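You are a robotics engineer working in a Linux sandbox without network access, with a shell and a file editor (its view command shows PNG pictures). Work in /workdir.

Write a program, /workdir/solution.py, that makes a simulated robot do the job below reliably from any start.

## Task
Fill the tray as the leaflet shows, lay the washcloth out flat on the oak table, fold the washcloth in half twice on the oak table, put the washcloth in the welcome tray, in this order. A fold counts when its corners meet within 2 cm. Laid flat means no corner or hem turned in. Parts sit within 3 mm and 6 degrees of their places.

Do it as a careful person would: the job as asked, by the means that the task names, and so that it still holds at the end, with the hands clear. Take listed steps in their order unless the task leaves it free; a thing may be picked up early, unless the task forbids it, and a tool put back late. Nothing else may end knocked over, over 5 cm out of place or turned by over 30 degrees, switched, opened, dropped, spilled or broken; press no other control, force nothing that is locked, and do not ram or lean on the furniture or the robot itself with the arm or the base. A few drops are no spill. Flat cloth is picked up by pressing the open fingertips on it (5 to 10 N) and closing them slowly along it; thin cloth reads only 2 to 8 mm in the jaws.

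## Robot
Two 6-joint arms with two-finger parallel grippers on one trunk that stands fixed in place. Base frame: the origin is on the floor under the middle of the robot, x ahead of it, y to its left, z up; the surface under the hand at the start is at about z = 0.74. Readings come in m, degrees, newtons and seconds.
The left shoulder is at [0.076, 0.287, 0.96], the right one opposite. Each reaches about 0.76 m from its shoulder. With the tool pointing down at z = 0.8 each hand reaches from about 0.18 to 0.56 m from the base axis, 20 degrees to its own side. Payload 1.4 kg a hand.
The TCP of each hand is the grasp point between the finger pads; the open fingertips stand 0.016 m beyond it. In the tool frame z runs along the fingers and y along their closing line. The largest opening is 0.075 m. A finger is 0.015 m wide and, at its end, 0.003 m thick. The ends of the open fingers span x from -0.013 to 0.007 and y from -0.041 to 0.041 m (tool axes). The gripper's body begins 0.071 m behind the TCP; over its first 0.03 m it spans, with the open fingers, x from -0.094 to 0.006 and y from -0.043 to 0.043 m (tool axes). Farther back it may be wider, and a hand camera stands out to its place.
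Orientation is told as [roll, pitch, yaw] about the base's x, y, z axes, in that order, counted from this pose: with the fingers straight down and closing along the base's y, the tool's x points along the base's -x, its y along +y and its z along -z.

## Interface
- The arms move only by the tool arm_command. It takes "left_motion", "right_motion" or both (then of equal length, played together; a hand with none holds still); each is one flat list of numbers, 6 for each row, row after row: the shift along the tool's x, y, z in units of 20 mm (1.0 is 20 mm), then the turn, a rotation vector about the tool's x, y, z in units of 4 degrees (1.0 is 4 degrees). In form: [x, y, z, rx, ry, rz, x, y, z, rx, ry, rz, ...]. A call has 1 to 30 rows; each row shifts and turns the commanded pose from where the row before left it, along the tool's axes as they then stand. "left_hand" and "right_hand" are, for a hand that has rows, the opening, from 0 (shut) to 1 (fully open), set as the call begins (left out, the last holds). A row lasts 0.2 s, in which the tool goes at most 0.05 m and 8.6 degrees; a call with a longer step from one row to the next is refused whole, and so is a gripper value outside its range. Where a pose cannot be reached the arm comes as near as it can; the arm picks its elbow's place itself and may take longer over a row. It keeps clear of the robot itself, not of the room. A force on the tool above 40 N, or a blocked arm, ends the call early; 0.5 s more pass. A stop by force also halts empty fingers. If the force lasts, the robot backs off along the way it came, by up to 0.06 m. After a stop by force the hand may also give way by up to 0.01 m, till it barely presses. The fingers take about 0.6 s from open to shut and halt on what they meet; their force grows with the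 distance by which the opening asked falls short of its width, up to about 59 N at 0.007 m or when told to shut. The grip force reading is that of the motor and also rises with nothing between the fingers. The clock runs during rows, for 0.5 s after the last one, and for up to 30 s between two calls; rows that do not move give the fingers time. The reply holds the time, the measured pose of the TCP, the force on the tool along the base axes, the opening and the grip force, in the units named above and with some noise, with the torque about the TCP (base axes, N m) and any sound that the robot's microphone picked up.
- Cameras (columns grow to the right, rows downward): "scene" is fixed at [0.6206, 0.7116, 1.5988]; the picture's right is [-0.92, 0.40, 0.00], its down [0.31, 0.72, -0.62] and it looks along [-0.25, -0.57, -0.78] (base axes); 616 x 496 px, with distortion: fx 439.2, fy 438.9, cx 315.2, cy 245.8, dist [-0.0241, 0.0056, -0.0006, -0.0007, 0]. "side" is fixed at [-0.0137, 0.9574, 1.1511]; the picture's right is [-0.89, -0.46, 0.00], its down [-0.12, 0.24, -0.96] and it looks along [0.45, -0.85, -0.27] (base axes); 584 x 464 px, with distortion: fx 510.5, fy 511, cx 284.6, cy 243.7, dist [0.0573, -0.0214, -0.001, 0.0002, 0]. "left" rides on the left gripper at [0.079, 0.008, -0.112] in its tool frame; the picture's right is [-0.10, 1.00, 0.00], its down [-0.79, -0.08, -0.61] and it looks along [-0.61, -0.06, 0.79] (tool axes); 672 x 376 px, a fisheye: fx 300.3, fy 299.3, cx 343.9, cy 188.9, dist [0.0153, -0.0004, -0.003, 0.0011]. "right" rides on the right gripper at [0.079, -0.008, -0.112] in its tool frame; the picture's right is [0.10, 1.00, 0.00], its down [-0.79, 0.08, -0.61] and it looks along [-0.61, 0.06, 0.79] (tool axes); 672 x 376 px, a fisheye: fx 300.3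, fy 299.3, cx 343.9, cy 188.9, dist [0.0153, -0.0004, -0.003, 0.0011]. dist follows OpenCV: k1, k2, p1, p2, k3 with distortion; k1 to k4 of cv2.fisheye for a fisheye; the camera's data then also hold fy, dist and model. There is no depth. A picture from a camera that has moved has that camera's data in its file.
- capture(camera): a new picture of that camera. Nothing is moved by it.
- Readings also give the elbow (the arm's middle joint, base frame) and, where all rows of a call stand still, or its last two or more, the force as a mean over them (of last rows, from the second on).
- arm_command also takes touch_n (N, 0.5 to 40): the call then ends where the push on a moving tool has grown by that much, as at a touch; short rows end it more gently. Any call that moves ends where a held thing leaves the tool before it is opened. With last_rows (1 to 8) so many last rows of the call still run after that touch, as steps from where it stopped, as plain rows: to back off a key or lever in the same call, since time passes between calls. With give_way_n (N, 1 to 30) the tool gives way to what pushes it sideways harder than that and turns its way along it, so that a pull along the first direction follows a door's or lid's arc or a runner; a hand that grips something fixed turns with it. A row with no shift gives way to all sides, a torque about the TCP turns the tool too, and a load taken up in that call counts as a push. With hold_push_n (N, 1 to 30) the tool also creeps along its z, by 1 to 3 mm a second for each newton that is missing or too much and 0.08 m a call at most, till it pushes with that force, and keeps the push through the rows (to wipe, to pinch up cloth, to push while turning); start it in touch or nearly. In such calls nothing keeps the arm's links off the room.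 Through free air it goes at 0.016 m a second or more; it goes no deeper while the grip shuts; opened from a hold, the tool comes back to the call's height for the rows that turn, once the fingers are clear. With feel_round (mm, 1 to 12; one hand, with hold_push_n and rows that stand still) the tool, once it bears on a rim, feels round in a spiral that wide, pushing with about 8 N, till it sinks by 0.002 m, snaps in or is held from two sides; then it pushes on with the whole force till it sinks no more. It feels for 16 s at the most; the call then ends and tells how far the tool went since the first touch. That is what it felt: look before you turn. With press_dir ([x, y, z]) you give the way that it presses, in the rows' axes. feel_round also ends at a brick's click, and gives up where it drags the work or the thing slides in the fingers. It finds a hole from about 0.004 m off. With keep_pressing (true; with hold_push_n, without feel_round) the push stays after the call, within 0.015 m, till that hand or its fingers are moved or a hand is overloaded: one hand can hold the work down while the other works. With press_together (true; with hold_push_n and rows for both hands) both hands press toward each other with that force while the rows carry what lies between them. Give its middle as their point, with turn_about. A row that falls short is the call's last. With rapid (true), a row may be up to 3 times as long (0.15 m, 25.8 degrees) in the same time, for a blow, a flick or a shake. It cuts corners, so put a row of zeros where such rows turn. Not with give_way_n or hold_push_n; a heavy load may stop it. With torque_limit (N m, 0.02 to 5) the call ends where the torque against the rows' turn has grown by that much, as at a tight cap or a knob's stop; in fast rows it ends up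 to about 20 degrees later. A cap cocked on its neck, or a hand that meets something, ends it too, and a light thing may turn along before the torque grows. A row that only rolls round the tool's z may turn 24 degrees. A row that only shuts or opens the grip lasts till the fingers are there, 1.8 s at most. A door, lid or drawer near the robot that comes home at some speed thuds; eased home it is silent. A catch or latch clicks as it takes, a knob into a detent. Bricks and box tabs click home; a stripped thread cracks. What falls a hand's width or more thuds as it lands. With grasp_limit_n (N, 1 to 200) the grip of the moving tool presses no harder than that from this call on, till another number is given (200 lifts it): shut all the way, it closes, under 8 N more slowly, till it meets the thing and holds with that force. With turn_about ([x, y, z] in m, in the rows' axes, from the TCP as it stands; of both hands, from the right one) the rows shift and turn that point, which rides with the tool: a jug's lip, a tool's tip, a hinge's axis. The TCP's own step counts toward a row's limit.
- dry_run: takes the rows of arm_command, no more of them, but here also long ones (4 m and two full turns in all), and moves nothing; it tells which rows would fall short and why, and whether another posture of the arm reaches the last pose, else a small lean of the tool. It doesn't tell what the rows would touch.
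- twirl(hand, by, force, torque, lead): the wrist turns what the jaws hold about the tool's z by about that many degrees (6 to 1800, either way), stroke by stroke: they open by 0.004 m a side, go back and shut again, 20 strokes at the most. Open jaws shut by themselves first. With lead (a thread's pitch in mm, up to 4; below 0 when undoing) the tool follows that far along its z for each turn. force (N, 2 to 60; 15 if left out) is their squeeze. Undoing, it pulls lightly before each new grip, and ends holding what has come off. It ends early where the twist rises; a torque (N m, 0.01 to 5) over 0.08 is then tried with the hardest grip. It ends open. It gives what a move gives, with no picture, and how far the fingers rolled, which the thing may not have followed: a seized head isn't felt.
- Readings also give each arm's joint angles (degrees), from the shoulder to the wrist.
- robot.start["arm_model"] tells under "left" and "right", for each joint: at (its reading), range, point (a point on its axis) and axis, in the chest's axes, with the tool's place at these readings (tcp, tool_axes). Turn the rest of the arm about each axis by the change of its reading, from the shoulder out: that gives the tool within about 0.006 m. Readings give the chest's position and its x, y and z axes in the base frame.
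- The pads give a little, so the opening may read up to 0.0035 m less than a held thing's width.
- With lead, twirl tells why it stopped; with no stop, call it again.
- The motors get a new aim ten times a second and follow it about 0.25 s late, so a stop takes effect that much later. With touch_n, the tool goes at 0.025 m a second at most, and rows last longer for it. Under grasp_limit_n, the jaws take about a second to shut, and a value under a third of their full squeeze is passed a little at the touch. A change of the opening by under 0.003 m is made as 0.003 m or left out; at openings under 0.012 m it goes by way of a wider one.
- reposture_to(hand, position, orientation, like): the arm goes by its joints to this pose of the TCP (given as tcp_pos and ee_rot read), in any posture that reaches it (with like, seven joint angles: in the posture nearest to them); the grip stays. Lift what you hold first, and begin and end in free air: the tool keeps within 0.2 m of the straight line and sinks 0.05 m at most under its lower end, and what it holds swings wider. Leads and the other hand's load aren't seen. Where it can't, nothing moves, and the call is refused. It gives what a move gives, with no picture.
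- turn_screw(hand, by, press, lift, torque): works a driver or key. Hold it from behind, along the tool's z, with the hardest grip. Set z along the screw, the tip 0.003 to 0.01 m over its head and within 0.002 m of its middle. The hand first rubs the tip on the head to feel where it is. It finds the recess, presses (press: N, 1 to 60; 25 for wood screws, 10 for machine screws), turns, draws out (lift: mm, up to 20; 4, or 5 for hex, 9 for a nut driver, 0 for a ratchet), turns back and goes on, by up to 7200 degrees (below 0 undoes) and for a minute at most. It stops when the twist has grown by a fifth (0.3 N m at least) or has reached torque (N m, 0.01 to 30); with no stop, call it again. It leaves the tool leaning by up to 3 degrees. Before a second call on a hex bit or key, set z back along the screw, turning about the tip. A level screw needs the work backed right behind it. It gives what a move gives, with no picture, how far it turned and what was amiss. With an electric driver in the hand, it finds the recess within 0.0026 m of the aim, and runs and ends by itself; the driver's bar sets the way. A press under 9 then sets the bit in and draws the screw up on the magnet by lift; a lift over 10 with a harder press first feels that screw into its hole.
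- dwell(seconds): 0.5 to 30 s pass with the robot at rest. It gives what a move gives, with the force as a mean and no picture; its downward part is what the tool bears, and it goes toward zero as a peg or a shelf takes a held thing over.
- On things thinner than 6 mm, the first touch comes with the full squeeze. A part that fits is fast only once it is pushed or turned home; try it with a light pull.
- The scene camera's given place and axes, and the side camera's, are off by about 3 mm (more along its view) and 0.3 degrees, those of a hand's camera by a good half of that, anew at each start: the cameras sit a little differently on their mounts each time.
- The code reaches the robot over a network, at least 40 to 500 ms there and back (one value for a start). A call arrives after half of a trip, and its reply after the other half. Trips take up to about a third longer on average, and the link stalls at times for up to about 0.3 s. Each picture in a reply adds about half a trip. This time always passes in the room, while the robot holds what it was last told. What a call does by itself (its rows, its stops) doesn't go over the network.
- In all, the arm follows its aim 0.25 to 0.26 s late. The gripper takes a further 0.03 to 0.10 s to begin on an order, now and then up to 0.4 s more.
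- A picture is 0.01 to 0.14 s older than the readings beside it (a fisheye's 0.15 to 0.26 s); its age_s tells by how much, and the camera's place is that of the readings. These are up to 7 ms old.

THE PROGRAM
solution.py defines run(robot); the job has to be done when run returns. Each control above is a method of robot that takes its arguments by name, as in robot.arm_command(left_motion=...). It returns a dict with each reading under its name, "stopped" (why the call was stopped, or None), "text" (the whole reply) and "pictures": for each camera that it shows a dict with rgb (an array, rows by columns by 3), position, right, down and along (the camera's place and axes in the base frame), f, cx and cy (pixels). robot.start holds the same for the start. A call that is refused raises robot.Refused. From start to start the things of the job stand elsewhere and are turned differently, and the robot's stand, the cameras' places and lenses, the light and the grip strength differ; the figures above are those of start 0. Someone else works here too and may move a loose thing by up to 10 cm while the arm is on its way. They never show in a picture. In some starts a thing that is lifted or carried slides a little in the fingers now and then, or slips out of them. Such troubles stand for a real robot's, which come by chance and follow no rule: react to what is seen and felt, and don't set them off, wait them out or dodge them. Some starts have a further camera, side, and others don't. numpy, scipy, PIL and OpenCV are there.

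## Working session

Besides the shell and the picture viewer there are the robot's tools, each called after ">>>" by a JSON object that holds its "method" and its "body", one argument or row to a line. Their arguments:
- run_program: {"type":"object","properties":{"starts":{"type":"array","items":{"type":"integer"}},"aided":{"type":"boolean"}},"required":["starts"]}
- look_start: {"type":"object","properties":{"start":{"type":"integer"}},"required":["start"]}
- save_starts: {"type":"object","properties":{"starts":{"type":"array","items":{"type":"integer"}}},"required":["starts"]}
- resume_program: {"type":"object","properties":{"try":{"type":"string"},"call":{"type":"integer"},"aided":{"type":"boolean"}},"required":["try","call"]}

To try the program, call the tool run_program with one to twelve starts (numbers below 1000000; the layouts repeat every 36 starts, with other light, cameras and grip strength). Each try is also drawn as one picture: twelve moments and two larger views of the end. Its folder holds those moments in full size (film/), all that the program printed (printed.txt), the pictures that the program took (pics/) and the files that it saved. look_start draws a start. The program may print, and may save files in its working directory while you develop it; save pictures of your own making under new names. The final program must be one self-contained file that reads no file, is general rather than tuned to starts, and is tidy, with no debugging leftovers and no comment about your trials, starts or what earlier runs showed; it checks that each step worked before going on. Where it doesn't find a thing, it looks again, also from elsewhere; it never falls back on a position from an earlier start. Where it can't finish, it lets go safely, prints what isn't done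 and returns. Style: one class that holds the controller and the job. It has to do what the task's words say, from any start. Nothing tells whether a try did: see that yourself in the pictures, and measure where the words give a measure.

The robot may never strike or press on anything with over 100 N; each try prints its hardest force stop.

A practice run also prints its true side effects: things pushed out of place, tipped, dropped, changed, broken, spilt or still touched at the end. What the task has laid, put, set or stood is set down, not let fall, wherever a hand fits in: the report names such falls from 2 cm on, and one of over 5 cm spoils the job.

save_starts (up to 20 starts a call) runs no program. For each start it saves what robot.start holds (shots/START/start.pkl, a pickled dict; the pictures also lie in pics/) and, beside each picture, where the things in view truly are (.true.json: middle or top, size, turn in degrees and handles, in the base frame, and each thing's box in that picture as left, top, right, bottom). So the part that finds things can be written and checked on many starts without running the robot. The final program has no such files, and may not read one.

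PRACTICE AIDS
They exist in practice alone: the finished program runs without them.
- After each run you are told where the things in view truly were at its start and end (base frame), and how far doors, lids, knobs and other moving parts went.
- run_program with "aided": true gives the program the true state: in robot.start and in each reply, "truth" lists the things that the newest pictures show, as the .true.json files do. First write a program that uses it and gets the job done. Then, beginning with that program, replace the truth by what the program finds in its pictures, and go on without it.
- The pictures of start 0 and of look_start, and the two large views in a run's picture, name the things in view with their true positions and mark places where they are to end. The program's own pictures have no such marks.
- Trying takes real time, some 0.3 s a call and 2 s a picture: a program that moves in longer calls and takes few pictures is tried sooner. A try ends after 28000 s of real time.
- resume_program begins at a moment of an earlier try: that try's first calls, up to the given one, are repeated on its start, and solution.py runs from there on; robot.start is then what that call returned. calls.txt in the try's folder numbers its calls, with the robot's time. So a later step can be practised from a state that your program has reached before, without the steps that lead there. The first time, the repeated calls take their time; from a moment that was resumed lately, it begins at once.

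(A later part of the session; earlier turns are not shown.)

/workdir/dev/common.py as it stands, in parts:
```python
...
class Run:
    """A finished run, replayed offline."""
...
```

>>> {"method": "run_program", "body": {
  "starts": [3,6,10,21,28,30,32,35,4,5,20,27],
  "aided": true
}}

```text
start 3: the program ran to its end; ended at 969 s after 546 calls; force stops 0; side effects: none; picture: runs/042_start3/film.png
truly, at the start (base frame, m): monoi flask middle [0.4, -0.434, 0.779], turned -123.0 degrees; lotion flask middle [0.262, -0.445, 0.779], turned -99.0 degrees; bath salts flask middle [0.325, -0.434, 0.779], turned -59.0 degrees; guest soap middle [0.528, -0.428, 0.752], turned -97.0 degrees; bud vase middle [0.577, -0.147, 0.764], turned 54.0 degrees; tiare flower middle [0.489, 0.011, 0.751], turned -36.0 degrees; washcloth middle [0.308, 0.011, 0.76], its own corners [[0.263, 0.103, 0.743], [0.347, 0.028, 0.743], [0.437, -0.069, 0.764], [0.189, -0.02, 0.743]], 35% lying open; oak table top [0.525, 0.275, 0.74], turned -90.0 degrees; welcome tray top [0.333, -0.275, 0.746], turned -90.0 degrees; flower block middle [0.53, -0.051, 0.754], turned -88.0 degrees; welcome tray middle [0.38, -0.275, 0.751], turned -90.0 degrees
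truly, at the end (base frame, m): monoi flask middle [0.503, -0.206, 0.785], turned -92.0 degrees; lotion flask middle [0.503, -0.252, 0.785], turned -43.0 degrees; bath salts flask middle [0.503, -0.3, 0.785], turned -28.0 degrees; guest soap middle [0.457, -0.276, 0.764], turned -89.0 degrees; bud vase middle [0.503, -0.347, 0.77], turned 41.0 degrees; tiare flower middle [0.503, -0.348, 0.791], turned 10.0 degrees; washcloth middle [0.344, -0.27, 0.759], its own corners [[0.413, -0.201, 0.75], [0.411, -0.206, 0.77], [0.411, -0.194, 0.764], [0.416, -0.2, 0.756]], 25% lying open; oak table top [0.525, 0.275, 0.74], turned -90.0 degrees; welcome tray top [0.334, -0.277, 0.746], turned -90.0 degrees; orange t-shirt middle [0.412, 0.499, 0.766], its own corners (two of the hem, then the upper outer ends) [[0.43, 0.491, 0.741], [0.396, 0.55, 0.741], [0.374, 0.586, 0.745], [0.479, 0.426, 0.741]], the middle of its top edge [0.412, 0.614, 0.741], 24% lying open; welcome tray middle [0.381, -0.277, 0.751], turned -90.0 degrees
parts [0 1 0 0] [0 2 0 0] [0 1 0 0] [1 1 0 0] [2 2 0 7] [1 1 0 0] t 550 folded 16 t 797 stowed 12 The tray is filled and holds the folded washcloth.
cpu 72 MB 340 t 969.0 calls 546

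start 6: the program ran to its end; ended at 870 s after 491 calls; force stops 0; side effects: none; picture: runs/042_start6/film.png
truly, at the start (base frame, m): monoi flask middle [0.647, -0.222, 0.779], turned -163.0 degrees; lotion flask middle [0.302, -0.368, 0.779], turned -32.0 degrees; bath salts flask middle [0.414, -0.389, 0.779], turned -121.0 degrees; guest soap middle [0.527, -0.38, 0.752], turned 150.0 degrees; bud vase middle [0.632, -0.35, 0.764], turned 82.0 degrees; tiare flower middle [0.48, 0.033, 0.751], turned 137.0 degrees; washcloth middle [0.425, 0.037, 0.763], its own corners [[0.402, 0.12, 0.743], [0.451, 0.034, 0.743], [0.541, -0.047, 0.752], [0.307, 0.057, 0.75]], 24% lying open; oak table top [0.575, 0.325, 0.74], turned -90.0 degrees; welcome tray top [0.383, -0.225, 0.746], turned -90.0 degrees; flower block middle [0.625, 0.005, 0.754], turned -90.0 degrees; welcome tray middle [0.43, -0.225, 0.751], turned -90.0 degrees
truly, at the end (base frame, m): monoi flask middle [0.553, -0.155, 0.785], turned -160.0 degrees; lotion flask middle [0.551, -0.201, 0.785], turned 9.0 degrees; bath salts flask middle [0.552, -0.249, 0.785], turned -110.0 degrees; guest soap middle [0.506, -0.225, 0.764], turned 90.0 degrees; bud vase middle [0.552, -0.296, 0.77], turned 82.0 degrees; tiare flower middle [0.551, -0.298, 0.792], turned 124.0 degrees; washcloth middle [0.393, -0.211, 0.759], its own corners [[0.449, -0.146, 0.77], [0.457, -0.131, 0.766], [0.466, -0.137, 0.755], [0.461, -0.138, 0.749]], 26% lying open; oak table top [0.575, 0.325, 0.74], turned -90.0 degrees; welcome tray top [0.383, -0.225, 0.746], turned -90.0 degrees; orange t-shirt middle [0.462, 0.549, 0.766], its own corners (two of the hem, then the upper outer ends)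 [[0.48, 0.541, 0.741], [0.446, 0.599, 0.741], [0.424, 0.636, 0.745], [0.529, 0.476, 0.741]], the middle of its top edge [0.462, 0.664, 0.741], 24% lying open; welcome tray middle [0.43, -0.225, 0.751], turned -90.0 degrees
parts [1 0 0 0] [-1  1  0  0] [0 0 0 0] [ 0 -1  0  0] [-1 -3  1  5] [1 0 0 0] t 470 folded 22 t 804 stowed 19 The tray is filled and holds the folded washcloth.
cpu 76 MB 365 t 869.8 calls 491

start 10: the program ran to its end; ended at 855 s after 524 calls; force stops 0; side effects: none; picture: runs/042_start10/film.png
truly, at the start (base frame, m): monoi flask middle [0.596, -0.223, 0.779], turned -72.0 degrees; lotion flask middle [0.248, -0.447, 0.779], turned 32.0 degrees; bath salts flask middle [0.323, -0.42, 0.779], turned -36.0 degrees; guest soap middle [0.487, -0.435, 0.752], turned -148.0 degrees; bud vase middle [0.497, 0.078, 0.764], turned 65.0 degrees; tiare flower middle [0.575, -0.072, 0.751], turned -88.0 degrees; washcloth middle [0.326, -0.012, 0.757], its own corners [[0.288, 0.078, 0.743], [0.358, 0.004, 0.743], [0.441, -0.105, 0.784], [0.2, -0.035, 0.743]], 36% lying open; oak table top [0.525, 0.275, 0.74], turned -90.0 degrees; welcome tray top [0.333, -0.275, 0.746], turned -90.0 degrees; welcome tray middle [0.38, -0.275, 0.751], turned -90.0 degrees; flower block middle [0.551, -0.034, 0.754], turned -126.0 degrees
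truly, at the end (base frame, m): monoi flask middle [0.501, -0.205, 0.785], turned -65.0 degrees; lotion flask middle [0.501, -0.252, 0.785], turned 106.0 degrees; bath salts flask middle [0.501, -0.298, 0.785], turned -10.0 degrees; guest soap middle [0.455, -0.275, 0.764], turned -90.0 degrees; bud vase middle [0.502, -0.345, 0.77], turned 20.0 degrees; tiare flower middle [0.502, -0.343, 0.792], turned 156.0 degrees; washcloth middle [0.34, -0.272, 0.76], its own corners [[0.406, -0.198, 0.749], [0.398, -0.198, 0.767], [0.387, -0.188, 0.761], [0.408, -0.199, 0.761]], 25% lying open; oak table top [0.525, 0.275, 0.74], turned -90.0 degrees; welcome tray top [0.333, -0.275, 0.746], turned -90.0 degrees; orange t-shirt middle [0.412, 0.499, 0.766], its own corners (two of the hem, then the upper outer ends) [[0.43, 0.491, 0.741], [0.396, 0.55, 0.741], [0.374, 0.586, 0.745], [0.479, 0.426, 0.741]], the middle of its top edge [0.412, 0.614, 0.741], 24% lying open; welcome tray middle [0.38, -0.275, 0.751], turned -90.0 degrees
parts [-1  0  0  0] [-1  0  0  0] [-1  1  0  0] [0 0 0 0] [0 2 1 5] [0 0 0 0] t 462 folded 32 t 745 stowed 24 The tray is filled and holds the folded washcloth.
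cpu 63 MB 260 t 854.6 calls 524

start 21: the program ran to its end; ended at 446 s after 302 calls; force stops 0; side effects: none; picture: runs/042_start21/film.png
truly, at the start (base frame, m): monoi flask middle [0.354, -0.338, 0.779], turned 60.0 degrees; lotion flask middle [0.236, -0.332, 0.779], turned 129.0 degrees; bath salts flask middle [0.299, -0.319, 0.779], turned -20.0 degrees; guest soap middle [0.505, -0.346, 0.752], turned 2.0 degrees; bud vase middle [0.59, -0.09, 0.764], turned -80.0 degrees; tiare flower middle [0.507, 0.144, 0.751], turned 0.0 degrees; washcloth middle [0.374, 0.174, 0.761], its own corners [[0.387, 0.26, 0.743], [0.393, 0.159, 0.742], [0.442, 0.064, 0.744], [0.297, 0.241, 0.756]], 25% lying open; oak table top [0.525, 0.375, 0.74], turned -90.0 degrees; welcome tray top [0.333, -0.175, 0.746], turned -90.0 degrees; flower block middle [0.468, 0.135, 0.754], turned -72.0 degrees; welcome tray middle [0.38, -0.175, 0.751], turned -90.0 degrees
truly, at the end (base frame, m): monoi flask middle [0.501, -0.105, 0.785], turned 93.0 degrees; lotion flask middle [0.501, -0.152, 0.785], turned -161.0 degrees; bath salts flask middle [0.501, -0.2, 0.785], turned -10.0 degrees; guest soap middle [0.455, -0.176, 0.764], turned -90.0 degrees; bud vase middle [0.501, -0.246, 0.77], turned -77.0 degrees; tiare flower middle [0.501, -0.248, 0.792], turned 114.0 degrees; washcloth middle [0.374, 0.174, 0.761], its own corners [[0.387, 0.26, 0.743], [0.393, 0.159, 0.742], [0.442, 0.064, 0.744], [0.297, 0.241, 0.756]], 25% lying open; oak table top [0.525, 0.375, 0.74], turned -90.0 degrees; welcome tray top [0.333, -0.175, 0.746], turned -90.0 degrees; flower block middle [0.468, 0.135, 0.754], turned -73.0 degrees; welcome tray middle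 [0.38, -0.175, 0.751], turned -90.0 degrees; orange t-shirt middle [0.412, 0.599, 0.766], its own corners (two of the hem, then the upper outer ends) [[0.43, 0.591, 0.741], [0.396, 0.65, 0.741], [0.374, 0.686, 0.745], [0.479, 0.526, 0.741]], the middle of its top edge [0.412, 0.714, 0.741], 24% lying open; leaflet middle [0.756, -0.079, 0.873], turned -90.0 degrees
parts [-1  0  0  0] [-1  0  0  0] [-1 -1  0  0] [-1 -1  0  0] [-1 -3  1  4] [ 0 -1  0  0] t 381 Stopped, as the flower block is not where it should be. Not done: making room for the washcloth, flattening and folding the washcloth, putting it in the tray, tidying up
cpu 46 MB 259 t 445.7 calls 302

start 28: the program ran to its end; ended at 265 s after 177 calls; force stops 0; side effects: none; picture: runs/042_start28/film.png
truly, at the start (base frame, m): monoi flask middle [0.355, -0.467, 0.779], turned -126.0 degrees; lotion flask middle [0.473, -0.441, 0.779], turned 93.0 degrees; bath salts flask middle [0.548, -0.459, 0.779], turned 92.0 degrees; guest soap middle [0.705, -0.415, 0.752], turned -77.0 degrees; bud vase middle [0.598, -0.061, 0.764], turned 26.0 degrees; tiare flower middle [0.692, -0.011, 0.751], turned -49.0 degrees; washcloth middle [0.417, -0.03, 0.76], its own corners [[0.384, 0.06, 0.743], [0.455, -0.017, 0.744], [0.53, -0.137, 0.76], [0.304, -0.04, 0.743]], 35% lying open; oak table top [0.625, 0.275, 0.74], turned -90.0 degrees; welcome tray top [0.433, -0.275, 0.746], turned -90.0 degrees; welcome tray middle [0.48, -0.275, 0.751], turned -90.0 degrees
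truly, at the end (base frame, m): monoi flask middle [0.602, -0.206, 0.785], turned -79.0 degrees; lotion flask middle [0.603, -0.253, 0.785], turned 104.0 degrees; bath salts flask middle [0.601, -0.298, 0.785], turned 104.0 degrees; guest soap middle [0.705, -0.415, 0.752], turned -77.0 degrees; bud vase middle [0.603, -0.346, 0.77], turned -9.0 degrees; tiare flower middle [0.692, -0.011, 0.751], turned -49.0 degrees; washcloth middle [0.417, -0.03, 0.76], its own corners [[0.384, 0.06, 0.743], [0.455, -0.017, 0.744], [0.53, -0.137, 0.76], [0.304, -0.04, 0.743]], 35% lying open; oak table top [0.625, 0.275, 0.74], turned -90.0 degrees; welcome tray top [0.433, -0.275, 0.746], turned -90.0 degrees; welcome tray middle [0.48, -0.275, 0.751], turned -90.0 degrees; leaflet middle [0.853, -0.206, 0.873], turned -90.0 degrees; orange t-shirt middle [0.512, 0.499, 0.766], its own corners (two of the hem, then the upper outer ends) [[0.53, 0.491, 0.741], [0.496, 0.549, 0.741], [0.474, 0.586, 0.745], [0.579, 0.426, 0.741]], the middle of its top edge [0.512, 0.614, 0.741], 24% lying open; flower block middle [0.648, 0.003, 0.754], turned -71.0 degrees
Stopped, as the flower is not in its place. Not done: filling the tray, making room for the washcloth, flattening and folding the washcloth, putting it in the tray, tidying up
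cpu 38 MB 258 t 264.9 calls 177

start 30: the program ran to its end; ended at 1613 s after 850 calls; force stops 1, the hardest at 40 N; side effects: none; picture: runs/042_start30/film.png
truly, at the start (base frame, m): monoi flask middle [0.348, -0.405, 0.779], turned -178.0 degrees; lotion flask middle [0.551, -0.401, 0.779], turned 168.0 degrees; bath salts flask middle [0.418, -0.397, 0.779], turned -116.0 degrees; guest soap middle [0.633, -0.366, 0.752], turned -3.0 degrees; bud vase middle [0.546, -0.01, 0.764], turned 103.0 degrees; tiare flower middle [0.643, 0.043, 0.751], turned -57.0 degrees; washcloth middle [0.398, 0.013, 0.759], its own corners [[0.409, 0.109, 0.743], [0.432, 0.004, 0.743], [0.449, -0.06, 0.771], [0.286, 0.062, 0.743]], 33% lying open; oak table top [0.575, 0.325, 0.74], turned -90.0 degrees; welcome tray top [0.383, -0.225, 0.746], turned -90.0 degrees; welcome tray middle [0.43, -0.225, 0.751], turned -90.0 degrees; flower block middle [0.585, 0.061, 0.754], turned -71.0 degrees
truly, at the end (base frame, m): monoi flask middle [0.61, -0.159, 0.791], turned -169.0 degrees; lotion flask middle [0.592, -0.206, 0.785], turned 177.0 degrees; bath salts flask middle [0.582, -0.251, 0.785], turned -111.0 degrees; guest soap middle [0.54, -0.219, 0.764], turned -102.0 degrees; bud vase middle [0.572, -0.297, 0.77], turned 66.0 degrees; tiare flower middle [0.573, -0.296, 0.791], turned 117.0 degrees; washcloth middle [0.433, -0.188, 0.759], its own corners [[0.512, -0.116, 0.757], [0.523, -0.131, 0.761], [0.504, -0.132, 0.749], [0.505, -0.132, 0.755]], 28% lying open; oak table top [0.575, 0.325, 0.74], turned -90.0 degrees; welcome tray top [0.421, -0.193, 0.746], turned -102.0 degrees; welcome tray middle [0.467, -0.203, 0.751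], turned -102.0 degrees; leaflet middle [0.804, -0.175, 0.873], turned -90.0 degrees; orange t-shirt middle [0.462, 0.549, 0.766], its own corners (two of the hem, then the upper outer ends) [[0.48, 0.541, 0.741], [0.446, 0.599, 0.741], [0.424, 0.636, 0.745], [0.529, 0.476, 0.741]], the middle of its top edge [0.462, 0.664, 0.741], 24% lying open; flower block middle [0.575, 0.066, 0.754], turned -61.0 degrees
parts [ 0 -1  0  0] [0 0 0 0] [-1  0  0  0] [-1 -1  0  0] [0 1 1 5] [ 0 -1  0  0] t 431 folded 20 t 1329 stowed 18 Stopped, as the soap is not in its place. Not done: tidying up
cpu 93 MB 411 t 1612.4 calls 850

start 32: the program ran to its end; ended at 1368 s after 705 calls; force stops 0; side effects: none; picture: runs/042_start32/film.png
truly, at the start (base frame, m): monoi flask middle [0.414, -0.347, 0.779], turned 40.0 degrees; lotion flask middle [0.2, -0.336, 0.779], turned -127.0 degrees; bath salts flask middle [0.348, -0.35, 0.779], turned 54.0 degrees; guest soap middle [0.577, -0.036, 0.752], turned 165.0 degrees; bud vase middle [0.486, 0.176, 0.764], turned -127.0 degrees; tiare flower middle [0.491, 0.056, 0.774], turned 167.0 degrees; washcloth middle [0.307, 0.091, 0.76], its own corners [[0.305, 0.192, 0.743], [0.339, 0.096, 0.742], [0.381, -0.038, 0.771], [0.195, 0.128, 0.743]], 34% lying open; oak table top [0.525, 0.375, 0.74], turned -90.0 degrees; welcome tray top [0.333, -0.175, 0.746], turned -90.0 degrees; welcome tray middle [0.38, -0.175, 0.751], turned -90.0 degrees; flower block middle [0.518, 0.054, 0.754], turned -74.0 degrees; leaflet middle [0.73, -0.158, 0.873], turned -90.0 degrees
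truly, at the end (base frame, m): monoi flask middle [0.503, -0.105, 0.785], turned 67.0 degrees; lotion flask middle [0.501, -0.152, 0.785], turned -161.0 degrees; bath salts flask middle [0.502, -0.198, 0.785], turned 78.0 degrees; guest soap middle [0.455, -0.175, 0.764], turned 89.0 degrees; bud vase middle [0.501, -0.245, 0.77], turned -127.0 degrees; tiare flower middle [0.503, -0.245, 0.791], turned 177.0 degrees; washcloth middle [0.337, -0.18, 0.758], its own corners [[0.421, -0.13, 0.772], [0.416, -0.119, 0.751], [0.415, -0.118, 0.758], [0.417, -0.117, 0.764]], 26% lying open; oak table top [0.525, 0.375, 0.74], turned -90.0 degrees; welcome tray top [0.333, -0.175, 0.746], turned -90.0 degrees; orange t-shirt middle [0.412, 0.599, 0.766], its own corners (two of the hem, then the upper outer ends) [[0.43, 0.591, 0.741], [0.396, 0.65, 0.741], [0.374, 0.686, 0.745], [0.478, 0.526, 0.741]], the middle of its top edge [0.412, 0.714, 0.741], 24% lying open; welcome tray middle [0.38, -0.175, 0.751], turned -90.0 degrees
parts [1 0 0 0] [-1  0  0  0] [0 1 0 0] [-1  0  0  0] [1 0 0 0] [0 0 0 0] t 807 folded 14 t 1218 stowed 14 The tray is filled and holds the folded washcloth.
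cpu 86 MB 254 t 1368.0 calls 705

start 35: the program ran to its end; ended at 494 s after 314 calls; force stops 0; side effects: none; picture: runs/042_start35/film.png
truly, at the start (base frame, m): monoi flask middle [0.67, -0.33, 0.779], turned -80.0 degrees; lotion flask middle [0.334, -0.397, 0.779], turned -18.0 degrees; bath salts flask middle [0.446, -0.37, 0.779], turned -168.0 degrees; guest soap middle [0.646, -0.249, 0.752], turned -56.0 degrees; bud vase middle [0.516, -0.068, 0.764], turned 166.0 degrees; tiare flower middle [0.751, 0.08, 0.751], turned -168.0 degrees; washcloth middle [0.414, 0.126, 0.757], its own corners [[0.379, 0.222, 0.743], [0.446, 0.143, 0.743], [0.53, 0.006, 0.743], [0.287, 0.107, 0.743]], 38% lying open; oak table top [0.575, 0.325, 0.74], turned -90.0 degrees; welcome tray top [0.383, -0.225, 0.746], turned -90.0 degrees; welcome tray middle [0.43, -0.225, 0.751], turned -90.0 degrees
truly, at the end (base frame, m): monoi flask middle [0.565, -0.173, 0.785], turned -68.0 degrees; lotion flask middle [0.563, -0.221, 0.785], turned 8.0 degrees; bath salts flask middle [0.559, -0.269, 0.785], turned -175.0 degrees; guest soap middle [0.393, -0.275, 0.758], turned -90.0 degrees; bud vase middle [0.554, -0.315, 0.77], turned 133.0 degrees; tiare flower middle [0.751, 0.08, 0.751], turned -168.0 degrees; washcloth middle [0.414, 0.126, 0.757], its own corners [[0.379, 0.222, 0.743], [0.446, 0.143, 0.743], [0.53, 0.006, 0.743], [0.287, 0.107, 0.743]], 38% lying open; oak table top [0.575, 0.325, 0.74], turned -90.0 degrees; welcome tray top [0.392, -0.231, 0.746], turned -94.0 degrees; welcome tray middle [0.439, -0.235, 0.751], turned -94.0 degrees; leaflet middle [0.804, -0.175, 0.873], turned -90.0 degrees; orange t-shirt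 middle [0.462, 0.549, 0.766], its own corners (two of the hem, then the upper outer ends) [[0.48, 0.541, 0.741], [0.446, 0.599, 0.741], [0.424, 0.636, 0.745], [0.529, 0.476, 0.741]], the middle of its top edge [0.462, 0.664, 0.741], 24% lying open; flower block middle [0.699, 0.09, 0.754], turned -94.0 degrees
Stopped, as the flower is not in its place. Not done: filling the tray, making room for the washcloth, flattening and folding the washcloth, putting it in the tray, tidying up
cpu 50 MB 258 t 494.0 calls 314

start 4: the program ran to its end; ended at 716 s after 419 calls; force stops 0; side effects: none; picture: runs/042_start4/film.png
truly, at the start (base frame, m): monoi flask middle [0.482, -0.322, 0.779], turned -116.0 degrees; lotion flask middle [0.284, -0.327, 0.779], turned 47.0 degrees; bath salts flask middle [0.586, -0.181, 0.779], turned -97.0 degrees; guest soap middle [0.6, -0.246, 0.752], turned 117.0 degrees; bud vase middle [0.61, -0.025, 0.764], turned 6.0 degrees; tiare flower middle [0.448, 0.105, 0.751], turned 158.0 degrees; washcloth middle [0.33, 0.167, 0.76], its own corners [[0.326, 0.258, 0.743], [0.362, 0.157, 0.743], [0.404, 0.041, 0.743], [0.211, 0.188, 0.743]], 34% lying open; oak table top [0.525, 0.375, 0.74], turned -90.0 degrees; welcome tray top [0.333, -0.175, 0.746], turned -90.0 degrees; flower block middle [0.575, 0.055, 0.754], turned -90.0 degrees; welcome tray middle [0.38, -0.175, 0.751], turned -90.0 degrees
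truly, at the end (base frame, m): monoi flask middle [0.506, -0.106, 0.785], turned -87.0 degrees; lotion flask middle [0.505, -0.153, 0.785], turned 99.0 degrees; bath salts flask middle [0.502, -0.199, 0.785], turned -143.0 degrees; guest soap middle [0.456, -0.174, 0.764], turned 88.0 degrees; bud vase middle [0.501, -0.246, 0.77], turned 11.0 degrees; tiare flower middle [0.499, -0.247, 0.792], turned -93.0 degrees; washcloth middle [0.335, -0.169, 0.759], its own corners [[0.404, -0.103, 0.75], [0.402, -0.105, 0.775], [0.411, -0.097, 0.762], [0.408, -0.1, 0.756]], 25% lying open; oak table top [0.525, 0.375, 0.74], turned -90.0 degrees; welcome tray top [0.335, -0.168, 0.746], turned -93.0 degrees; orange t-shirt middle [0.412, 0.599, 0.766], its own corners (two of the hem, then the upper outer ends) [[0.43, 0.591, 0.741], [0.396, 0.65, 0.741], [0.374, 0.686, 0.745], [0.478, 0.526, 0.741]], the middle of its top edge [0.412, 0.714, 0.741], 24% lying open
parts [-2  0  0  0] [0 0 0 0] [-1  1  0  0] [1 0 0 0] [-1 -1  1  4] [0 0 0 0] t 420 folded 13 t 630 stowed 12 The tray is filled and holds the folded washcloth.
cpu 53 MB 277 t 716.2 calls 419

start 5: the program ran to its end; ended at 1625 s after 906 calls; force stops 0; side effects: none; picture: runs/042_start5/film.png
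truly, at the start (base frame, m): monoi flask middle [0.403, -0.437, 0.779], turned 129.0 degrees; lotion flask middle [0.49, -0.491, 0.779], turned 2.0 degrees; bath salts flask middle [0.331, -0.432, 0.779], turned -39.0 degrees; guest soap middle [0.68, -0.304, 0.752], turned 71.0 degrees; bud vase middle [0.564, -0.43, 0.764], turned -63.0 degrees; tiare flower middle [0.55, 0.136, 0.751], turned 125.0 degrees; washcloth middle [0.429, 0.045, 0.757], its own corners [[0.389, 0.137, 0.743], [0.462, 0.064, 0.743], [0.546, -0.052, 0.784], [0.302, 0.02, 0.743]], 38% lying open; oak table top [0.625, 0.275, 0.74], turned -90.0 degrees; welcome tray top [0.433, -0.275, 0.746], turned -90.0 degrees; welcome tray middle [0.48, -0.275, 0.751], turned -90.0 degrees
truly, at the end (base frame, m): monoi flask middle [0.601, -0.202, 0.785], turned 161.0 degrees; lotion flask middle [0.602, -0.25, 0.785], turned 21.0 degrees; bath salts flask middle [0.604, -0.296, 0.785], turned -19.0 degrees; guest soap middle [0.4, -0.33, 0.758], turned 74.0 degrees; bud vase middle [0.607, -0.342, 0.77], turned -47.0 degrees; tiare flower middle [0.581, -0.351, 0.786], turned 119.0 degrees; washcloth middle [0.455, 0.097, 0.755], its own corners [[0.443, 0.239, 0.743], [0.493, 0.108, 0.743], [0.562, -0.032, 0.743], [0.321, 0.079, 0.743]], 41% lying open; oak table top [0.625, 0.275, 0.74], turned -90.0 degrees; welcome tray top [0.435, -0.278, 0.746], turned -88.0 degrees; welcome tray middle [0.482, -0.276, 0.751], turned -88.0 degrees; orange t-shirt middle [0.512, 0.499, 0.766], its own corners (two of the hem, then the upper outer ends) [[0.53, 0.491, 0.741], [0.496, 0.549, 0.741], [0.474, 0.586, 0.745], [0.579, 0.426, 0.741]], the middle of its top edge [0.512, 0.614, 0.741], 24% lying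 open
Stopped, as the flower is not in its place. Not done: filling the tray, making room for the washcloth, flattening and folding the washcloth, putting it in the tray, tidying up
cpu 357 MB 537 t 1624.3 calls 906

start 20: the program ran to its end; ended at 775 s after 438 calls; force stops 0; side effects: none; picture: runs/042_start20/film.png
truly, at the start (base frame, m): monoi flask middle [0.649, -0.085, 0.779], turned -15.0 degrees; lotion flask middle [0.516, -0.359, 0.779], turned 84.0 degrees; bath salts flask middle [0.437, -0.316, 0.779], turned -97.0 degrees; guest soap middle [0.645, -0.246, 0.752], turned -82.0 degrees; bud vase middle [0.541, 0.041, 0.764], turned -83.0 degrees; tiare flower middle [0.525, 0.219, 0.751], turned 71.0 degrees; washcloth middle [0.393, 0.118, 0.757], its own corners [[0.361, 0.209, 0.743], [0.427, 0.134, 0.743], [0.521, 0.044, 0.743], [0.263, 0.079, 0.743]], 38% lying open; oak table top [0.575, 0.375, 0.74], turned -90.0 degrees; welcome tray top [0.383, -0.175, 0.746], turned -90.0 degrees; welcome tray middle [0.43, -0.175, 0.751], turned -90.0 degrees; flower block middle [0.625, 0.055, 0.754], turned -90.0 degrees
truly, at the end (base frame, m): monoi flask middle [0.557, -0.106, 0.785], turned -10.0 degrees; lotion flask middle [0.553, -0.152, 0.785], turned 89.0 degrees; bath salts flask middle [0.551, -0.199, 0.785], turned -105.0 degrees; guest soap middle [0.506, -0.174, 0.764], turned -93.0 degrees; bud vase middle [0.548, -0.245, 0.77], turned -136.0 degrees; tiare flower middle [0.55, -0.247, 0.792], turned 152.0 degrees; washcloth middle [0.393, -0.152, 0.76], its own corners [[0.455, -0.077, 0.751], [0.457, -0.08, 0.772], [0.448, -0.068, 0.766], [0.453, -0.075, 0.757]], 25% lying open; oak table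 top [0.575, 0.375, 0.74], turned -90.0 degrees; welcome tray top [0.384, -0.166, 0.746], turned -93.0 degrees; orange t-shirt middle [0.462, 0.599, 0.766], its own corners (two of the hem, then the upper outer ends) [[0.48, 0.591, 0.741], [0.446, 0.649, 0.741], [0.424, 0.686, 0.745], [0.529, 0.526, 0.741]], the middle of its top edge [0.462, 0.714, 0.741], 24% lying open
parts [2 0 0 0] [0 0 0 0] [0 0 0 0] [0 0 0 0] [ 2 -2  1  5] [ 2 -1  0  0] t 482 folded 16 t 695 stowed 15 The tray is filled and holds the folded washcloth.
cpu 56 MB 265 t 774.9 calls 438

start 27: the program ran to its end; ended at 2007 s after 1037 calls; force stops 0; side effects: none; picture: runs/042_start27/film.png
truly, at the start (base frame, m): monoi flask middle [0.564, -0.318, 0.779], turned 62.0 degrees; lotion flask middle [0.286, -0.324, 0.779], turned 4.0 degrees; bath salts flask middle [0.392, -0.368, 0.779], turned -96.0 degrees; guest soap middle [0.467, -0.356, 0.752], turned -170.0 degrees; bud vase middle [0.562, 0.083, 0.764], turned -44.0 degrees; tiare flower middle [0.365, -0.03, 0.751], turned -130.0 degrees; washcloth middle [0.421, 0.16, 0.76], its own corners [[0.437, 0.254, 0.743], [0.453, 0.15, 0.743], [0.467, 0.105, 0.774], [0.312, 0.205, 0.743]], 30% lying open; oak table top [0.575, 0.375, 0.74], turned -90.0 degrees; welcome tray top [0.383, -0.175, 0.746], turned -90.0 degrees; welcome tray middle [0.43, -0.175, 0.751], turned -90.0 degrees; flower block middle [0.625, 0.055, 0.754], turned -90.0 degrees
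truly, at the end (base frame, m): monoi flask middle [0.556, -0.09, 0.785], turned 82.0 degrees; lotion flask middle [0.554, -0.137, 0.785], turned 55.0 degrees; bath salts flask middle [0.551, -0.184, 0.785], turned -85.0 degrees; guest soap middle [0.507, -0.157, 0.764], turned -94.0 degrees; bud vase middle [0.549, -0.23, 0.77], turned -51.0 degrees; tiare flower middle [0.551, -0.231, 0.791], turned 128.0 degrees; washcloth middle [0.42, 0.062, 0.752], its own corners [[0.477, -0.045, 0.745], [0.472, 0.198, 0.754], [0.477, 0.191, 0.743], [0.423, 0.083, 0.743]], 39% lying open; oak table top [0.575, 0.375, 0.74], turned -90.0 degrees; welcome tray top [0.384, -0.152, 0.746], turned -93.0 degrees; orange t-shirt middle [0.462, 0.599, 0.766], its own corners (two of the hem, then the upper outer ends) [[0.48, 0.591, 0.741], [0.446, 0.649, 0.741], [0.424, 0.686, 0.745], [0.529, 0.526, 0.741]], the middle of its top edge [0.462, 0.714, 0.741], 24% lying open
parts [-1  1  0  0] [0 1 0 0] [2 0 0 0] [1 0 0 0] [ 3 -1  0  0] [-14   4  10   0] t 933 folded 17 t 1243 stowed 16 The tray is filled and holds the folded washcloth.
cpu 291 MB 497 t 2006.7 calls 1037
```

```bash
cd /workdir/runs; f() { grep -v -E '  track|  load|   miss|   true|tip again|bottom layer' 042_start$1/notes.txt | cut -c1-${3:-150} | sed -n "$2"; }; echo 21; grep -A40 "soap 0" 042_start21/notes.txt | tail -14 | cut -c1-130; echo 28; f 28 '1,3p;$p'; echo 35; f 35 '1,30p' 110; echo 5; f 5 '1,70p' 110 | grep -v -E "flask|left"
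```

```text
21
[278 t=389]   track block True [-1.4  0.9  0. ] err [-4.1  0.9 -0.4]
[280 t=391]   track block True [-0.2 -1.5  0. ] err [-4.3 -0.6 -0.4]
[280 t=391] block [-124.37    270.2685   -0.3657] 0.753
[283 t=401]   track block False [0. 0. 0.] err [-4.3 -0.6 -0.4]
[285 t=405]   track block True [-0.  -0.8  0. ] err [-4.4 -1.4 -0.4]
[285 t=405] block [-124.3865  269.4943   -0.3657] -0.5691
[287 t=409]   track block False [0. 0. 0.] err [-4.4 -1.4 -0.4]
[290 t=417]   track block True [-1.2 -0.7  0. ] err [-5.6 -2.1 -0.4]
[290 t=417] block [-125.629   268.7824   -0.3657] -0.5379
[293 t=426]   track block True [4.8 1.2 0. ] err [-0.8 -0.9 -0.4]
[295 t=427]   track block False [0. 0. 0.] err [-0.8 -0.9 -0.4]
[299 t=437]   track block True [-3.7  3.   0. ] err [-4.5  2.1 -0.4]
[299 t=437] block [-124.4931  273.0078   -0.3657] -0.7562
[302 t=446]   track block False [0. 0. 0.] err [-4.5  2.1 -0.4]
28
[37 t=76] missing ['flower']
[37 t=76] search flower
[42 t=102] plan flower False right 10.78 pitch -36.51 yaw 43.41
[177 t=265] no plan flower
35
[38 t=86] missing []
[38 t=86] plan soap False right 2.598 pitch -30 yaw 3.087
[58 t=130] plan yellow flask True right 0.1815 pitch -34.74 yaw 12.16
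[77 t=161] insert yellow flask 0 at [ -0.5741  -0.2644 -11.3128] 0.1488 0.7769
[78 t=162] left 0.0006948
[83 t=168] plan pink flask True right 0.5946 pitch -25.02 yaw 4.44
[105 t=202] insert pink flask 0 at [ 0.864   0.6927 -9.7687] 0.3669 0.9002
[106 t=204] left -0.0003169
[111 t=210] plan blue flask True right 0.5749 pitch -24.6 yaw -5.168
[129 t=233] insert blue flask 0 at [ -0.7834   0.2297 -11.8549] 0.5858 0.86
[130 t=235] left 1.445e-05
[135 t=241] plan vase True right 0.6057 pitch -19.86 yaw -2.666
[154 t=267] insert vase 0 at [-1.6686 -1.3983 -1.5353] 0.6286 0.5058
[165 t=281] insert vase 1 at [-0.6244  0.9949 -2.8356] 0.1937 0.6247
[176 t=295] insert vase 2 at [-1.6721  1.2562 -3.3723] 0.1612 0.6408
[183 t=304] insert vase 3 at [ 1.443  -0.8318 -3.3594] 0.4515 0.6544
[194 t=318] insert vase 4 at [ 0.138   1.2414 -3.4218] 0.2636 0.6357
[205 t=332] insert vase 5 at [-4.9814 -0.2404 -2.93  ] 0.2843 0.5993
[207 t=334] TROUBLE the vase does not go into its place
[217 t=350] search vase
[223 t=362] plan vase True right 0.6287 pitch -19.88 yaw -3.367
[245 t=396] insert vase 0 at [-0.449   0.5584 -3.6775] 0.2833 0.7023
[256 t=410] insert vase 1 at [ 1.2795  0.4432 -4.6012] 0.2624 0.7298
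[258 t=413] left 0.003357
[268 t=429] inspect vase 0.5756 [-7.5714  0.0716  8.4096] 38.73
[268 t=429] plan vase False right 5.15 pitch -48.73 yaw 17.61
[287 t=458] plan vase True right 0.6881 pitch -25 yaw 0.06671
[308 t=486] insert vase 0 at [ 2.6704  1.4579 -8.06  ] 0.3837 0.5025
[309 t=488] left -0.000978
[314 t=494] no plan flower
5
[37 t=73] missing ['flower']
[37 t=73] plan soap False right 2.708 pitch -40 yaw -3.905
[55 t=110] search flower
[151 t=235] plan vase True right 0.6369 pitch -24.99 yaw -3.432
[171 t=256] insert vase 0 at [-2.3299  1.7341 -1.1281] 2.83 0.6738
[178 t=262] insert vase 1 at [ 0.8127  0.681  -3.2216] 0.3282 0.6185
[189 t=274] insert vase 2 at [ 0.111   1.5665 -3.1865] 0.1778 0.6595
[198 t=282] insert vase 3 at [ 2.3314 -0.1897 -3.4541] 0.08768 0.6938
[208 t=292] insert vase 4 at [ 0.7293 -0.3945 -3.1769] 0.08565 0.6101
[216 t=299] insert vase 5 at [-2.6274  1.7984 -3.1534] 0.1601 0.6189
[218 t=301] TROUBLE the vase does not go into its place
[228 t=314] search vase
[232 t=318] inspect vase 0 [ 0.5885 -0.2653 -9.004 ] 5.073
[238 t=333] plan vase True right 0.5696 pitch -24.89 yaw 0.6563
[258 t=357] insert vase 0 at [-2.3282  0.3785 -1.587 ] 0.8082 0.6231
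[265 t=363] insert vase 1 at [ 0.5246  0.0148 -2.815 ] 0.2092 0.8198
[273 t=370] insert vase 2 at [-2.3025 -0.1694 -2.8375] 0.2398 0.7252
[280 t=376] insert vase 3 at [ 1.7109  0.6527 -3.686 ] 0.4035 0.7706
[288 t=384] insert vase 4 at [ 1.4484  0.551  -3.6268] 0.3027 0.7763
[296 t=391] insert vase 5 at [-2.0804 -0.0368 -3.4289] 0.2495 0.6987
[298 t=393] TROUBLE the vase does not go into its place
[308 t=406] search vase
[312 t=411] inspect vase 0 [0.2419 0.5103 2.9658] 1.963
[318 t=423] plan vase True right 0.6342 pitch -25.16 yaw 2.577
[334 t=443] insert vase 0 at [-1.4021  0.5037 -2.4612] 0.2017 0.472
[343 t=452] insert vase 1 at [-0.8845 -0.4165 -3.1516] 0.3391 0.6541
[352 t=461] insert vase 2 at [-0.8588  0.2172 -3.1565] 0.0471 0.5447
[361 t=470] insert vase 3 at [ 2.4052  0.2456 -3.3435] 0.2363 0.6205
[371 t=479] insert vase 4 at [ 0.5432  0.4797 -3.3472] 0.3154 0.6025
[379 t=487] insert vase 5 at [-4.0757 -0.0813 -3.3049] 0.3749 0.6233
[381 t=489] TROUBLE the vase does not go into its place
[391 t=501] search vase
[395 t=507] inspect vase 0 [ 1.1325 -0.7348 -4.171 ] 7.524
[407 t=538] plan vase True right 0.659 pitch -25.08 yaw -4.453
[427 t=562] insert vase 0 at [-1.4613 -1.1346 -2.675 ] 0.3294 0.6473
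[436 t=570] insert vase 1 at [-0.061  -0.1806 -3.0091] 0.07565 0.7345
[447 t=581] insert vase 2 at [-1.0694 -0.1559 -3.2039] 0.1506 0.7522
[456 t=590] insert vase 3 at [ 2.9501 -0.9051 -3.5433] 0.1334 0.8344
[465 t=599] insert vase 4 at [ 1.141   0.0816 -3.4871] 0.05505 0.7757
[473 t=606] insert vase 5 at [-2.9601  1.0311 -3.4902] 0.212 0.6728
[475 t=608] TROUBLE the vase does not go into its place
[485 t=620] search vase
[489 t=626] inspect vase 0 [-0.2614  0.0683  9.3234] 5.976
[495 t=643] plan vase True right 0.5702 pitch -24.93 yaw -0.8713
[516 t=670] insert vase 0 at [-0.1137  1.0334 -1.9285] 0.4002 0.4741
[525 t=678] insert vase 1 at [-2.0889  0.325  -1.3555] 0.1595 0.5407
[534 t=687] insert vase 2 at [-2.0786  1.209  -1.0332] 0.2515 0.6422
[542 t=694] insert vase 3 at [  0.9448  -0.1045 -10.2912] 0.2181 0.658
[548 t=700] plan flower True right 3.579 pitch -69.95 yaw -0.2091
[570 t=730] insert flower 0 at [ 3.2402 -0.1455 -4.6179] 1.714 0.9494
[582 t=749] inspect flower 0 [-0.0736 -0.1554 -0.0025] 0.09077
[582 t=749] search flower
[586 t=757] inspect flower 0.01778 [ 0.3209 -2.6507 -0.4688] 1.41
[652 t=982] plan flower True right 1.701 pitch -40.02 yaw 49.94
[665 t=1002] search flower
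[711 t=1163] plan flower False right 2.947 pitch -25 yaw 94.66
[724 t=1186] TROUBLE the flower has slipped
[734 t=1198] search flower
```

```bash
cd /workdir/runs; f() { grep -v -E '  track|  load|   miss|   true|tip again|bottom layer' 042_start$1/notes.txt | cut -c1-${3:-150} | sed -n "$2"; }; echo 27; f 27 '1,200p' 100 | grep -v -E "flask|left|seen|hems|pinched|short|over|taut|spread|smooth"
```

```text
27
[38 t=78] missing []
[122 t=200] plan vase True right 1.093 pitch -44.91 yaw 16.38
[145 t=230] insert vase 0 at [ 3.3794  0.6514 -3.3821] 0.6697 0.4968
[155 t=240] insert vase 1 at [ 5.7318 -0.0572 -1.5666] 1.49 0.6615
[169 t=254] insert vase 2 at [ 3.4903 -0.6163 -1.9173] 1.014 0.6961
[182 t=269] insert vase 3 at [ 2.7859  0.9791 -3.9743] 0.2295 0.6181
[194 t=280] insert vase 4 at [ 2.6105  0.5603 -3.5915] 0.1927 0.5747
[206 t=292] insert vase 5 at [ 0.2456  0.3345 -9.4265] 0.1834 0.6605
[217 t=308] inspect vase 0.3169 [-1.4124  0.3431  0.6109] 2.018
[217 t=308] plan flower True right 2.114 pitch -44.97 yaw 50.4
[238 t=342] insert flower 0 at [ -0.5789   0.4037 -11.3588] 0.3851 0.5918
[248 t=359] inspect flower 0.2846 [ 0.6069 -0.71    0.4024] 1.745
[248 t=359] search flower
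[252 t=366] inspect flower 0.03117 [0.0767 0.2569 0.6835] 2.019
[302 t=530] inspect flower 0.5495 [ 0.6932 -0.7783 -0.5495] 2.003
[302 t=530] plan soap True right 0.9024 pitch -25.01 yaw -0.1027
[322 t=555] insert soap 0 at [-1.3175 -0.2375 -4.1818] 0.2619 0.9904
[331 t=564] insert soap 1 at [-2.0052  1.3092 -3.4265] 0.1861 0.9837
[341 t=575] insert soap 2 at [-1.9912  0.5452 -3.4382] 0.3237 0.9165
[355 t=592] insert soap 3 at [6.292  1.6031 0.6433] 1.606 0.9282
[363 t=600] insert soap 4 at [-1.7875  0.0083 -3.6008] 0.2993 0.9768
[374 t=612] insert soap 5 at [-1.3529  0.9625 -4.0199] 1.002 1
[376 t=614] TROUBLE the soap does not go into its place
[386 t=629] search soap
[391 t=646] plan soap True right 0.8954 pitch -24.94 yaw 0.2846
[411 t=671] insert soap 0 at [-1.5499 -0.6192 -3.812 ] 0.1323 0.9079
[422 t=685] insert soap 1 at [-1.9929  0.8023 -3.6641] 0.1142 0.9673
[438 t=706] search soap
[443 t=720] plan soap False right 2.582 pitch -20 yaw 10.81
[462 t=751] plan soap True right 0.8135 pitch -19.98 yaw 0.3265
[480 t=770] insert soap 0 at [-0.9215 -0.5866 -3.3766] 0.7795 0.9998
[489 t=780] insert soap 1 at [-1.8045 -0.2491 -2.9566] 0.6619 1
[502 t=796] insert soap 2 at [-1.83    0.1758 -3.6778] 0.9567 0.9912
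[514 t=807] insert soap 3 at [-0.4294  0.5969 -3.8792] 0.4658 0.8786
[525 t=818] insert soap 4 at [-0.5348  0.712  -4.1989] 0.9209 0.9391
[536 t=831] insert soap 5 at [-4.3478  0.0622  0.1921] 0.808 1
[538 t=833] TROUBLE the soap does not go into its place
[548 t=847] search soap
[554 t=865] plan soap False right 2.364 pitch -25 yaw 9.777
[574 t=897] plan soap True right 0.742 pitch -30 yaw 0.3881
[593 t=917] insert soap 0 at [-1.1906  0.0965 -3.1058] 0.8734 0.6351
[601 t=926] insert soap 1 at [ 1.0935  0.203  -7.9542] 1.171 0.6201
[732 t=1198] fold1 [151.4888 305.99  ] 1 open 0.52 area 0.4912 [[518, 259, 4], [514, -39, 3], [521, 
[753 t=1243] fold2 [147.9999 153.9999] 2 open 0.27 area 0.2451 [[519, 252, 4], [502, 250, 29], [510,
[762 t=1262] before [149.626  153.1403] 0.3406 1.002 open 0.27 area 0.2447 [[519, 248, 4], [502, 246
[772 t=1288] in [ 2. -4. -1.] open 0.2 area  [[445, -93, 10], [429, -97, 36], [437, -90, 22], [441, 
[781 t=1302] stowed [158.5835 147.8748] -0.002261 11.01 open 0.26 area 0.243 [[451, -90, 10], [436, 
[785 t=1312] block [ 1.1364 -6.4107  0.    ] -0.6253
[794 t=1329] inspect flower 0.278 [ 0.4077 -1.2202 -0.1481] 1.158
[794 t=1329] search flower
[835 t=1453] inspect flower 0.204 [ 0.0364 -0.4957 -0.2033] 1.34
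[851 t=1497] search flower
[892 t=1619] inspect flower 0 [ 0.0299  0.0002 -0.0005] 0.07735
[909 t=1659] search flower
[945 t=1762] inspect flower 0.3596 [-1.0671  5.5279  1.4316] 4.193
[945 t=1762] plan flower True right 0.9988 pitch -16.98 yaw 49.03
[947 t=1768] search flower
[951 t=1775] inspect flower 0.07081 [ 0.1689 -0.4492 -7.8474] 11.43
[1000 t=1947] inspect flower 0.3006 [ 1.4803  1.3608 -0.1935] 0.9406
[1004 t=1956] inspect soap 0.6226 [-7.8566 -1.1776 10.1237] 25.86
[1004 t=1956] plan soap True right 0.7778 pitch -45.84 yaw 0.3519
[1026 t=1982] insert soap 0 at [-1.3463  0.0816 -8.1127] 0.6775 0.1646
[1036 t=1999] inspect soap 0.8947 [ 0.2298 -0.719   3.0827] 2.964
```

```bash
cd /workdir/dev; grep -h -E "insert (vase|soap)" ../runs/042*/notes.txt ../runs/021*/notes.txt | awk '{print $4}' | sort | uniq -c; for s in ../runs/042* ../runs/021*; do echo -n "${s:8} "; for p in vase soap flower; do echo -n "$p $(grep -c "insert $p" $s/notes.txt) "; done; echo "flask $(grep -c 'insert.*flask' $s/notes.txt)"; done; cat > t63.py <<'E'
import sys
from common import *
import job as jb
R=Run(sys.argv[1]); H=R.H
for e in R.log:
    if int(sys.argv[2])<=e['n']<=int(sys.argv[3]) and 'pose' in e and e['kind']=='arm_command':
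        h='right'
        if h+'_motion' not in e['args']: continue
        r=e['reply']; p=np.array(r[h+'_tcp_pos']); a=e['aim'][h][0]
        print(e['n'],'z',(e['pose'][h][0]*1000).round(1),'aim-read',((a-p)*1000).round(1),'F',np.array(r[h+'_ft_force']).round(0),'w',round(r[h+'_gripper_width']*1000,1),r['stopped'] or '')
E
python3 t63.py 042_start5 168 200; sed -n '/^\[17[0-9] /p;/^\[18[0-9] /p' ../runs/042_start5/notes.txt | grep true
```

```text
     38 soap
     99 vase
042_start10 vase 7 soap 1 flower 1 flask 3
042_start20 vase 5 soap 1 flower 1 flask 4
042_start21 vase 2 soap 1 flower 2 flask 4
042_start27 vase 6 soap 17 flower 1 flask 3
042_start28 vase 3 soap 0 flower 0 flask 3
042_start3 vase 10 soap 1 flower 2 flask 3
042_start30 vase 2 soap 1 flower 2 flask 4
042_start32 vase 8 soap 2 flower 1 flask 3
042_start35 vase 9 soap 0 flower 0 flask 3
042_start4 vase 2 soap 1 flower 2 flask 4
042_start5 vase 28 soap 0 flower 1 flask 3
042_start6 vase 1 soap 1 flower 1 flask 3
021_start1 vase 1 soap 1 flower 1 flask 3
021_start10 vase 0 soap 0 flower 0 flask 0
021_start12 vase 1 soap 1 flower 4 flask 3
021_start14 vase 3 soap 1 flower 2 flask 3
021_start17 vase 2 soap 1 flower 1 flask 3
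021_start19 vase 1 soap 1 flower 1 flask 3
021_start2 vase 0 soap 0 flower 0 flask 0
021_start28 vase 3 soap 1 flower 0 flask 4
021_start30 vase 1 soap 1 flower 0 flask 3
021_start32 vase 2 soap 1 flower 2 flask 3
021_start34 vase 1 soap 1 flower 1 flask 3
021_start6 vase 1 soap 3 flower 0 flask 3
168 z [ 607.  -344.2  801.2] aim-read [ 0.2 -1.4  2.3] F [ 0. -1.  1.] w 28.7 
169 z [ 607.9 -344.8  804.4] aim-read [ 0.4 -1.3  1.6] F [-3. -0.  0.] w 28.7 
170 z [ 609.2 -344.4  798.3] aim-read [-1.2 -1.7 -7.9] F [ 4. -0.  2.] w 28.7 
172 z [ 605.6 -344.8  801.9] aim-read [ 2.6 -1.3  8.4] F [-3.  0. -1.] w 28.7 
174 z [ 606.5 -343.8  805.9] aim-read [ 1.8 -0.8  9.2] F [ 5. -0. -1.] w 28.7 
176 z [ 608.5 -342.9  803. ] aim-read [-0.7 -0.2  0.4] F [ 1. -1.  0.] w 28.7 
177 z [ 609.8 -343.2  797.6] aim-read [-2.2  0.  -7.9] F [0. 1. 0.] w 28.7 
179 z [ 604.1 -342.6  799.1] aim-read [ 3.6 -0.5 10.7] F [-1. -1. -2.] w 28.7 
181 z [ 607.1 -342.7  807.2] aim-read [ 2.  -0.5  8.4] F [ 2. -0. -0.] w 28.7 
183 z [ 604.4 -343.6  802.1] aim-read [ 0.7 -0.1  1.4] F [ 6. -1. -1.] w 28.7 
184 z [ 605.6 -342.4  804. ] aim-read [ 0.7 -1.4  1.9] F [ 0.  0. -1.] w 28.7 
185 z [ 606.4 -344.2  805.5] aim-read [-0.2 -1.   1. ] F [ 1. -0. -0.] w 28.6 
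186 z [ 604.1 -345.4  802.8] aim-read [1.1 0.7 2.7] F [ 5. -1. -2.] w 28.6 
187 z [ 606.3 -342.4  805.5] aim-read [ 0.2 -0.7  1.7] F [ 1.  1. -0.] w 28.6 
188 z [ 608.  -342.6  797.8] aim-read [-1.7 -0.5 -6.6] F [-0. -0. -1.] w 28.6 
190 z [ 603.4 -342.4  800.6] aim-read [ 3.  -0.7 10.6] F [ 0.  0. -2.] w 28.6 
192 z [ 604.7 -342.5  805.2] aim-read [ 3.3 -1.3 10.4] F [ 0. -1. -2.] w 28.6 
194 z [ 607.1 -342.9  801.5] aim-read [ 1.3 -1.4  2.2] F [-1.  0. -0.] w 28.6 
195 z [ 610.1 -344.2  806.7] aim-read [ 0.  -1.5  0.1] F [-2.  2.  1.] w 28.6 
196 z [ 608.  -344.2  803.1] aim-read [ 0.7 -1.5  1.6] F [ 2. -1. -1.] w 28.6 
197 z [ 609.8 -345.4  797.3] aim-read [-1.3 -0.3 -6.1] F [-3.  0.  2.] w 28.6 
199 z [ 605.5 -344.9  800.6] aim-read [ 3.1 -0.8 10.7] F [ 1.  0. -2.] w 28.6 
[170 t=256]    true [-4. -1. 22.  0.] -> [-3. -1. 16.  1.]
[172 t=258]    true [-3. -1. 16.  1.] -> [-7. -1. 19.  2.]
[177 t=262]    true [-4.  0. 21.  1.] -> [-3.  0. 15.  3.]
[179 t=264]    true [-3.  0. 15.  3.] -> [-9.  1. 16.  5.]
[188 t=274]    true [-6.  1. 23.  3.] -> [-4.  1. 16.  3.]
```

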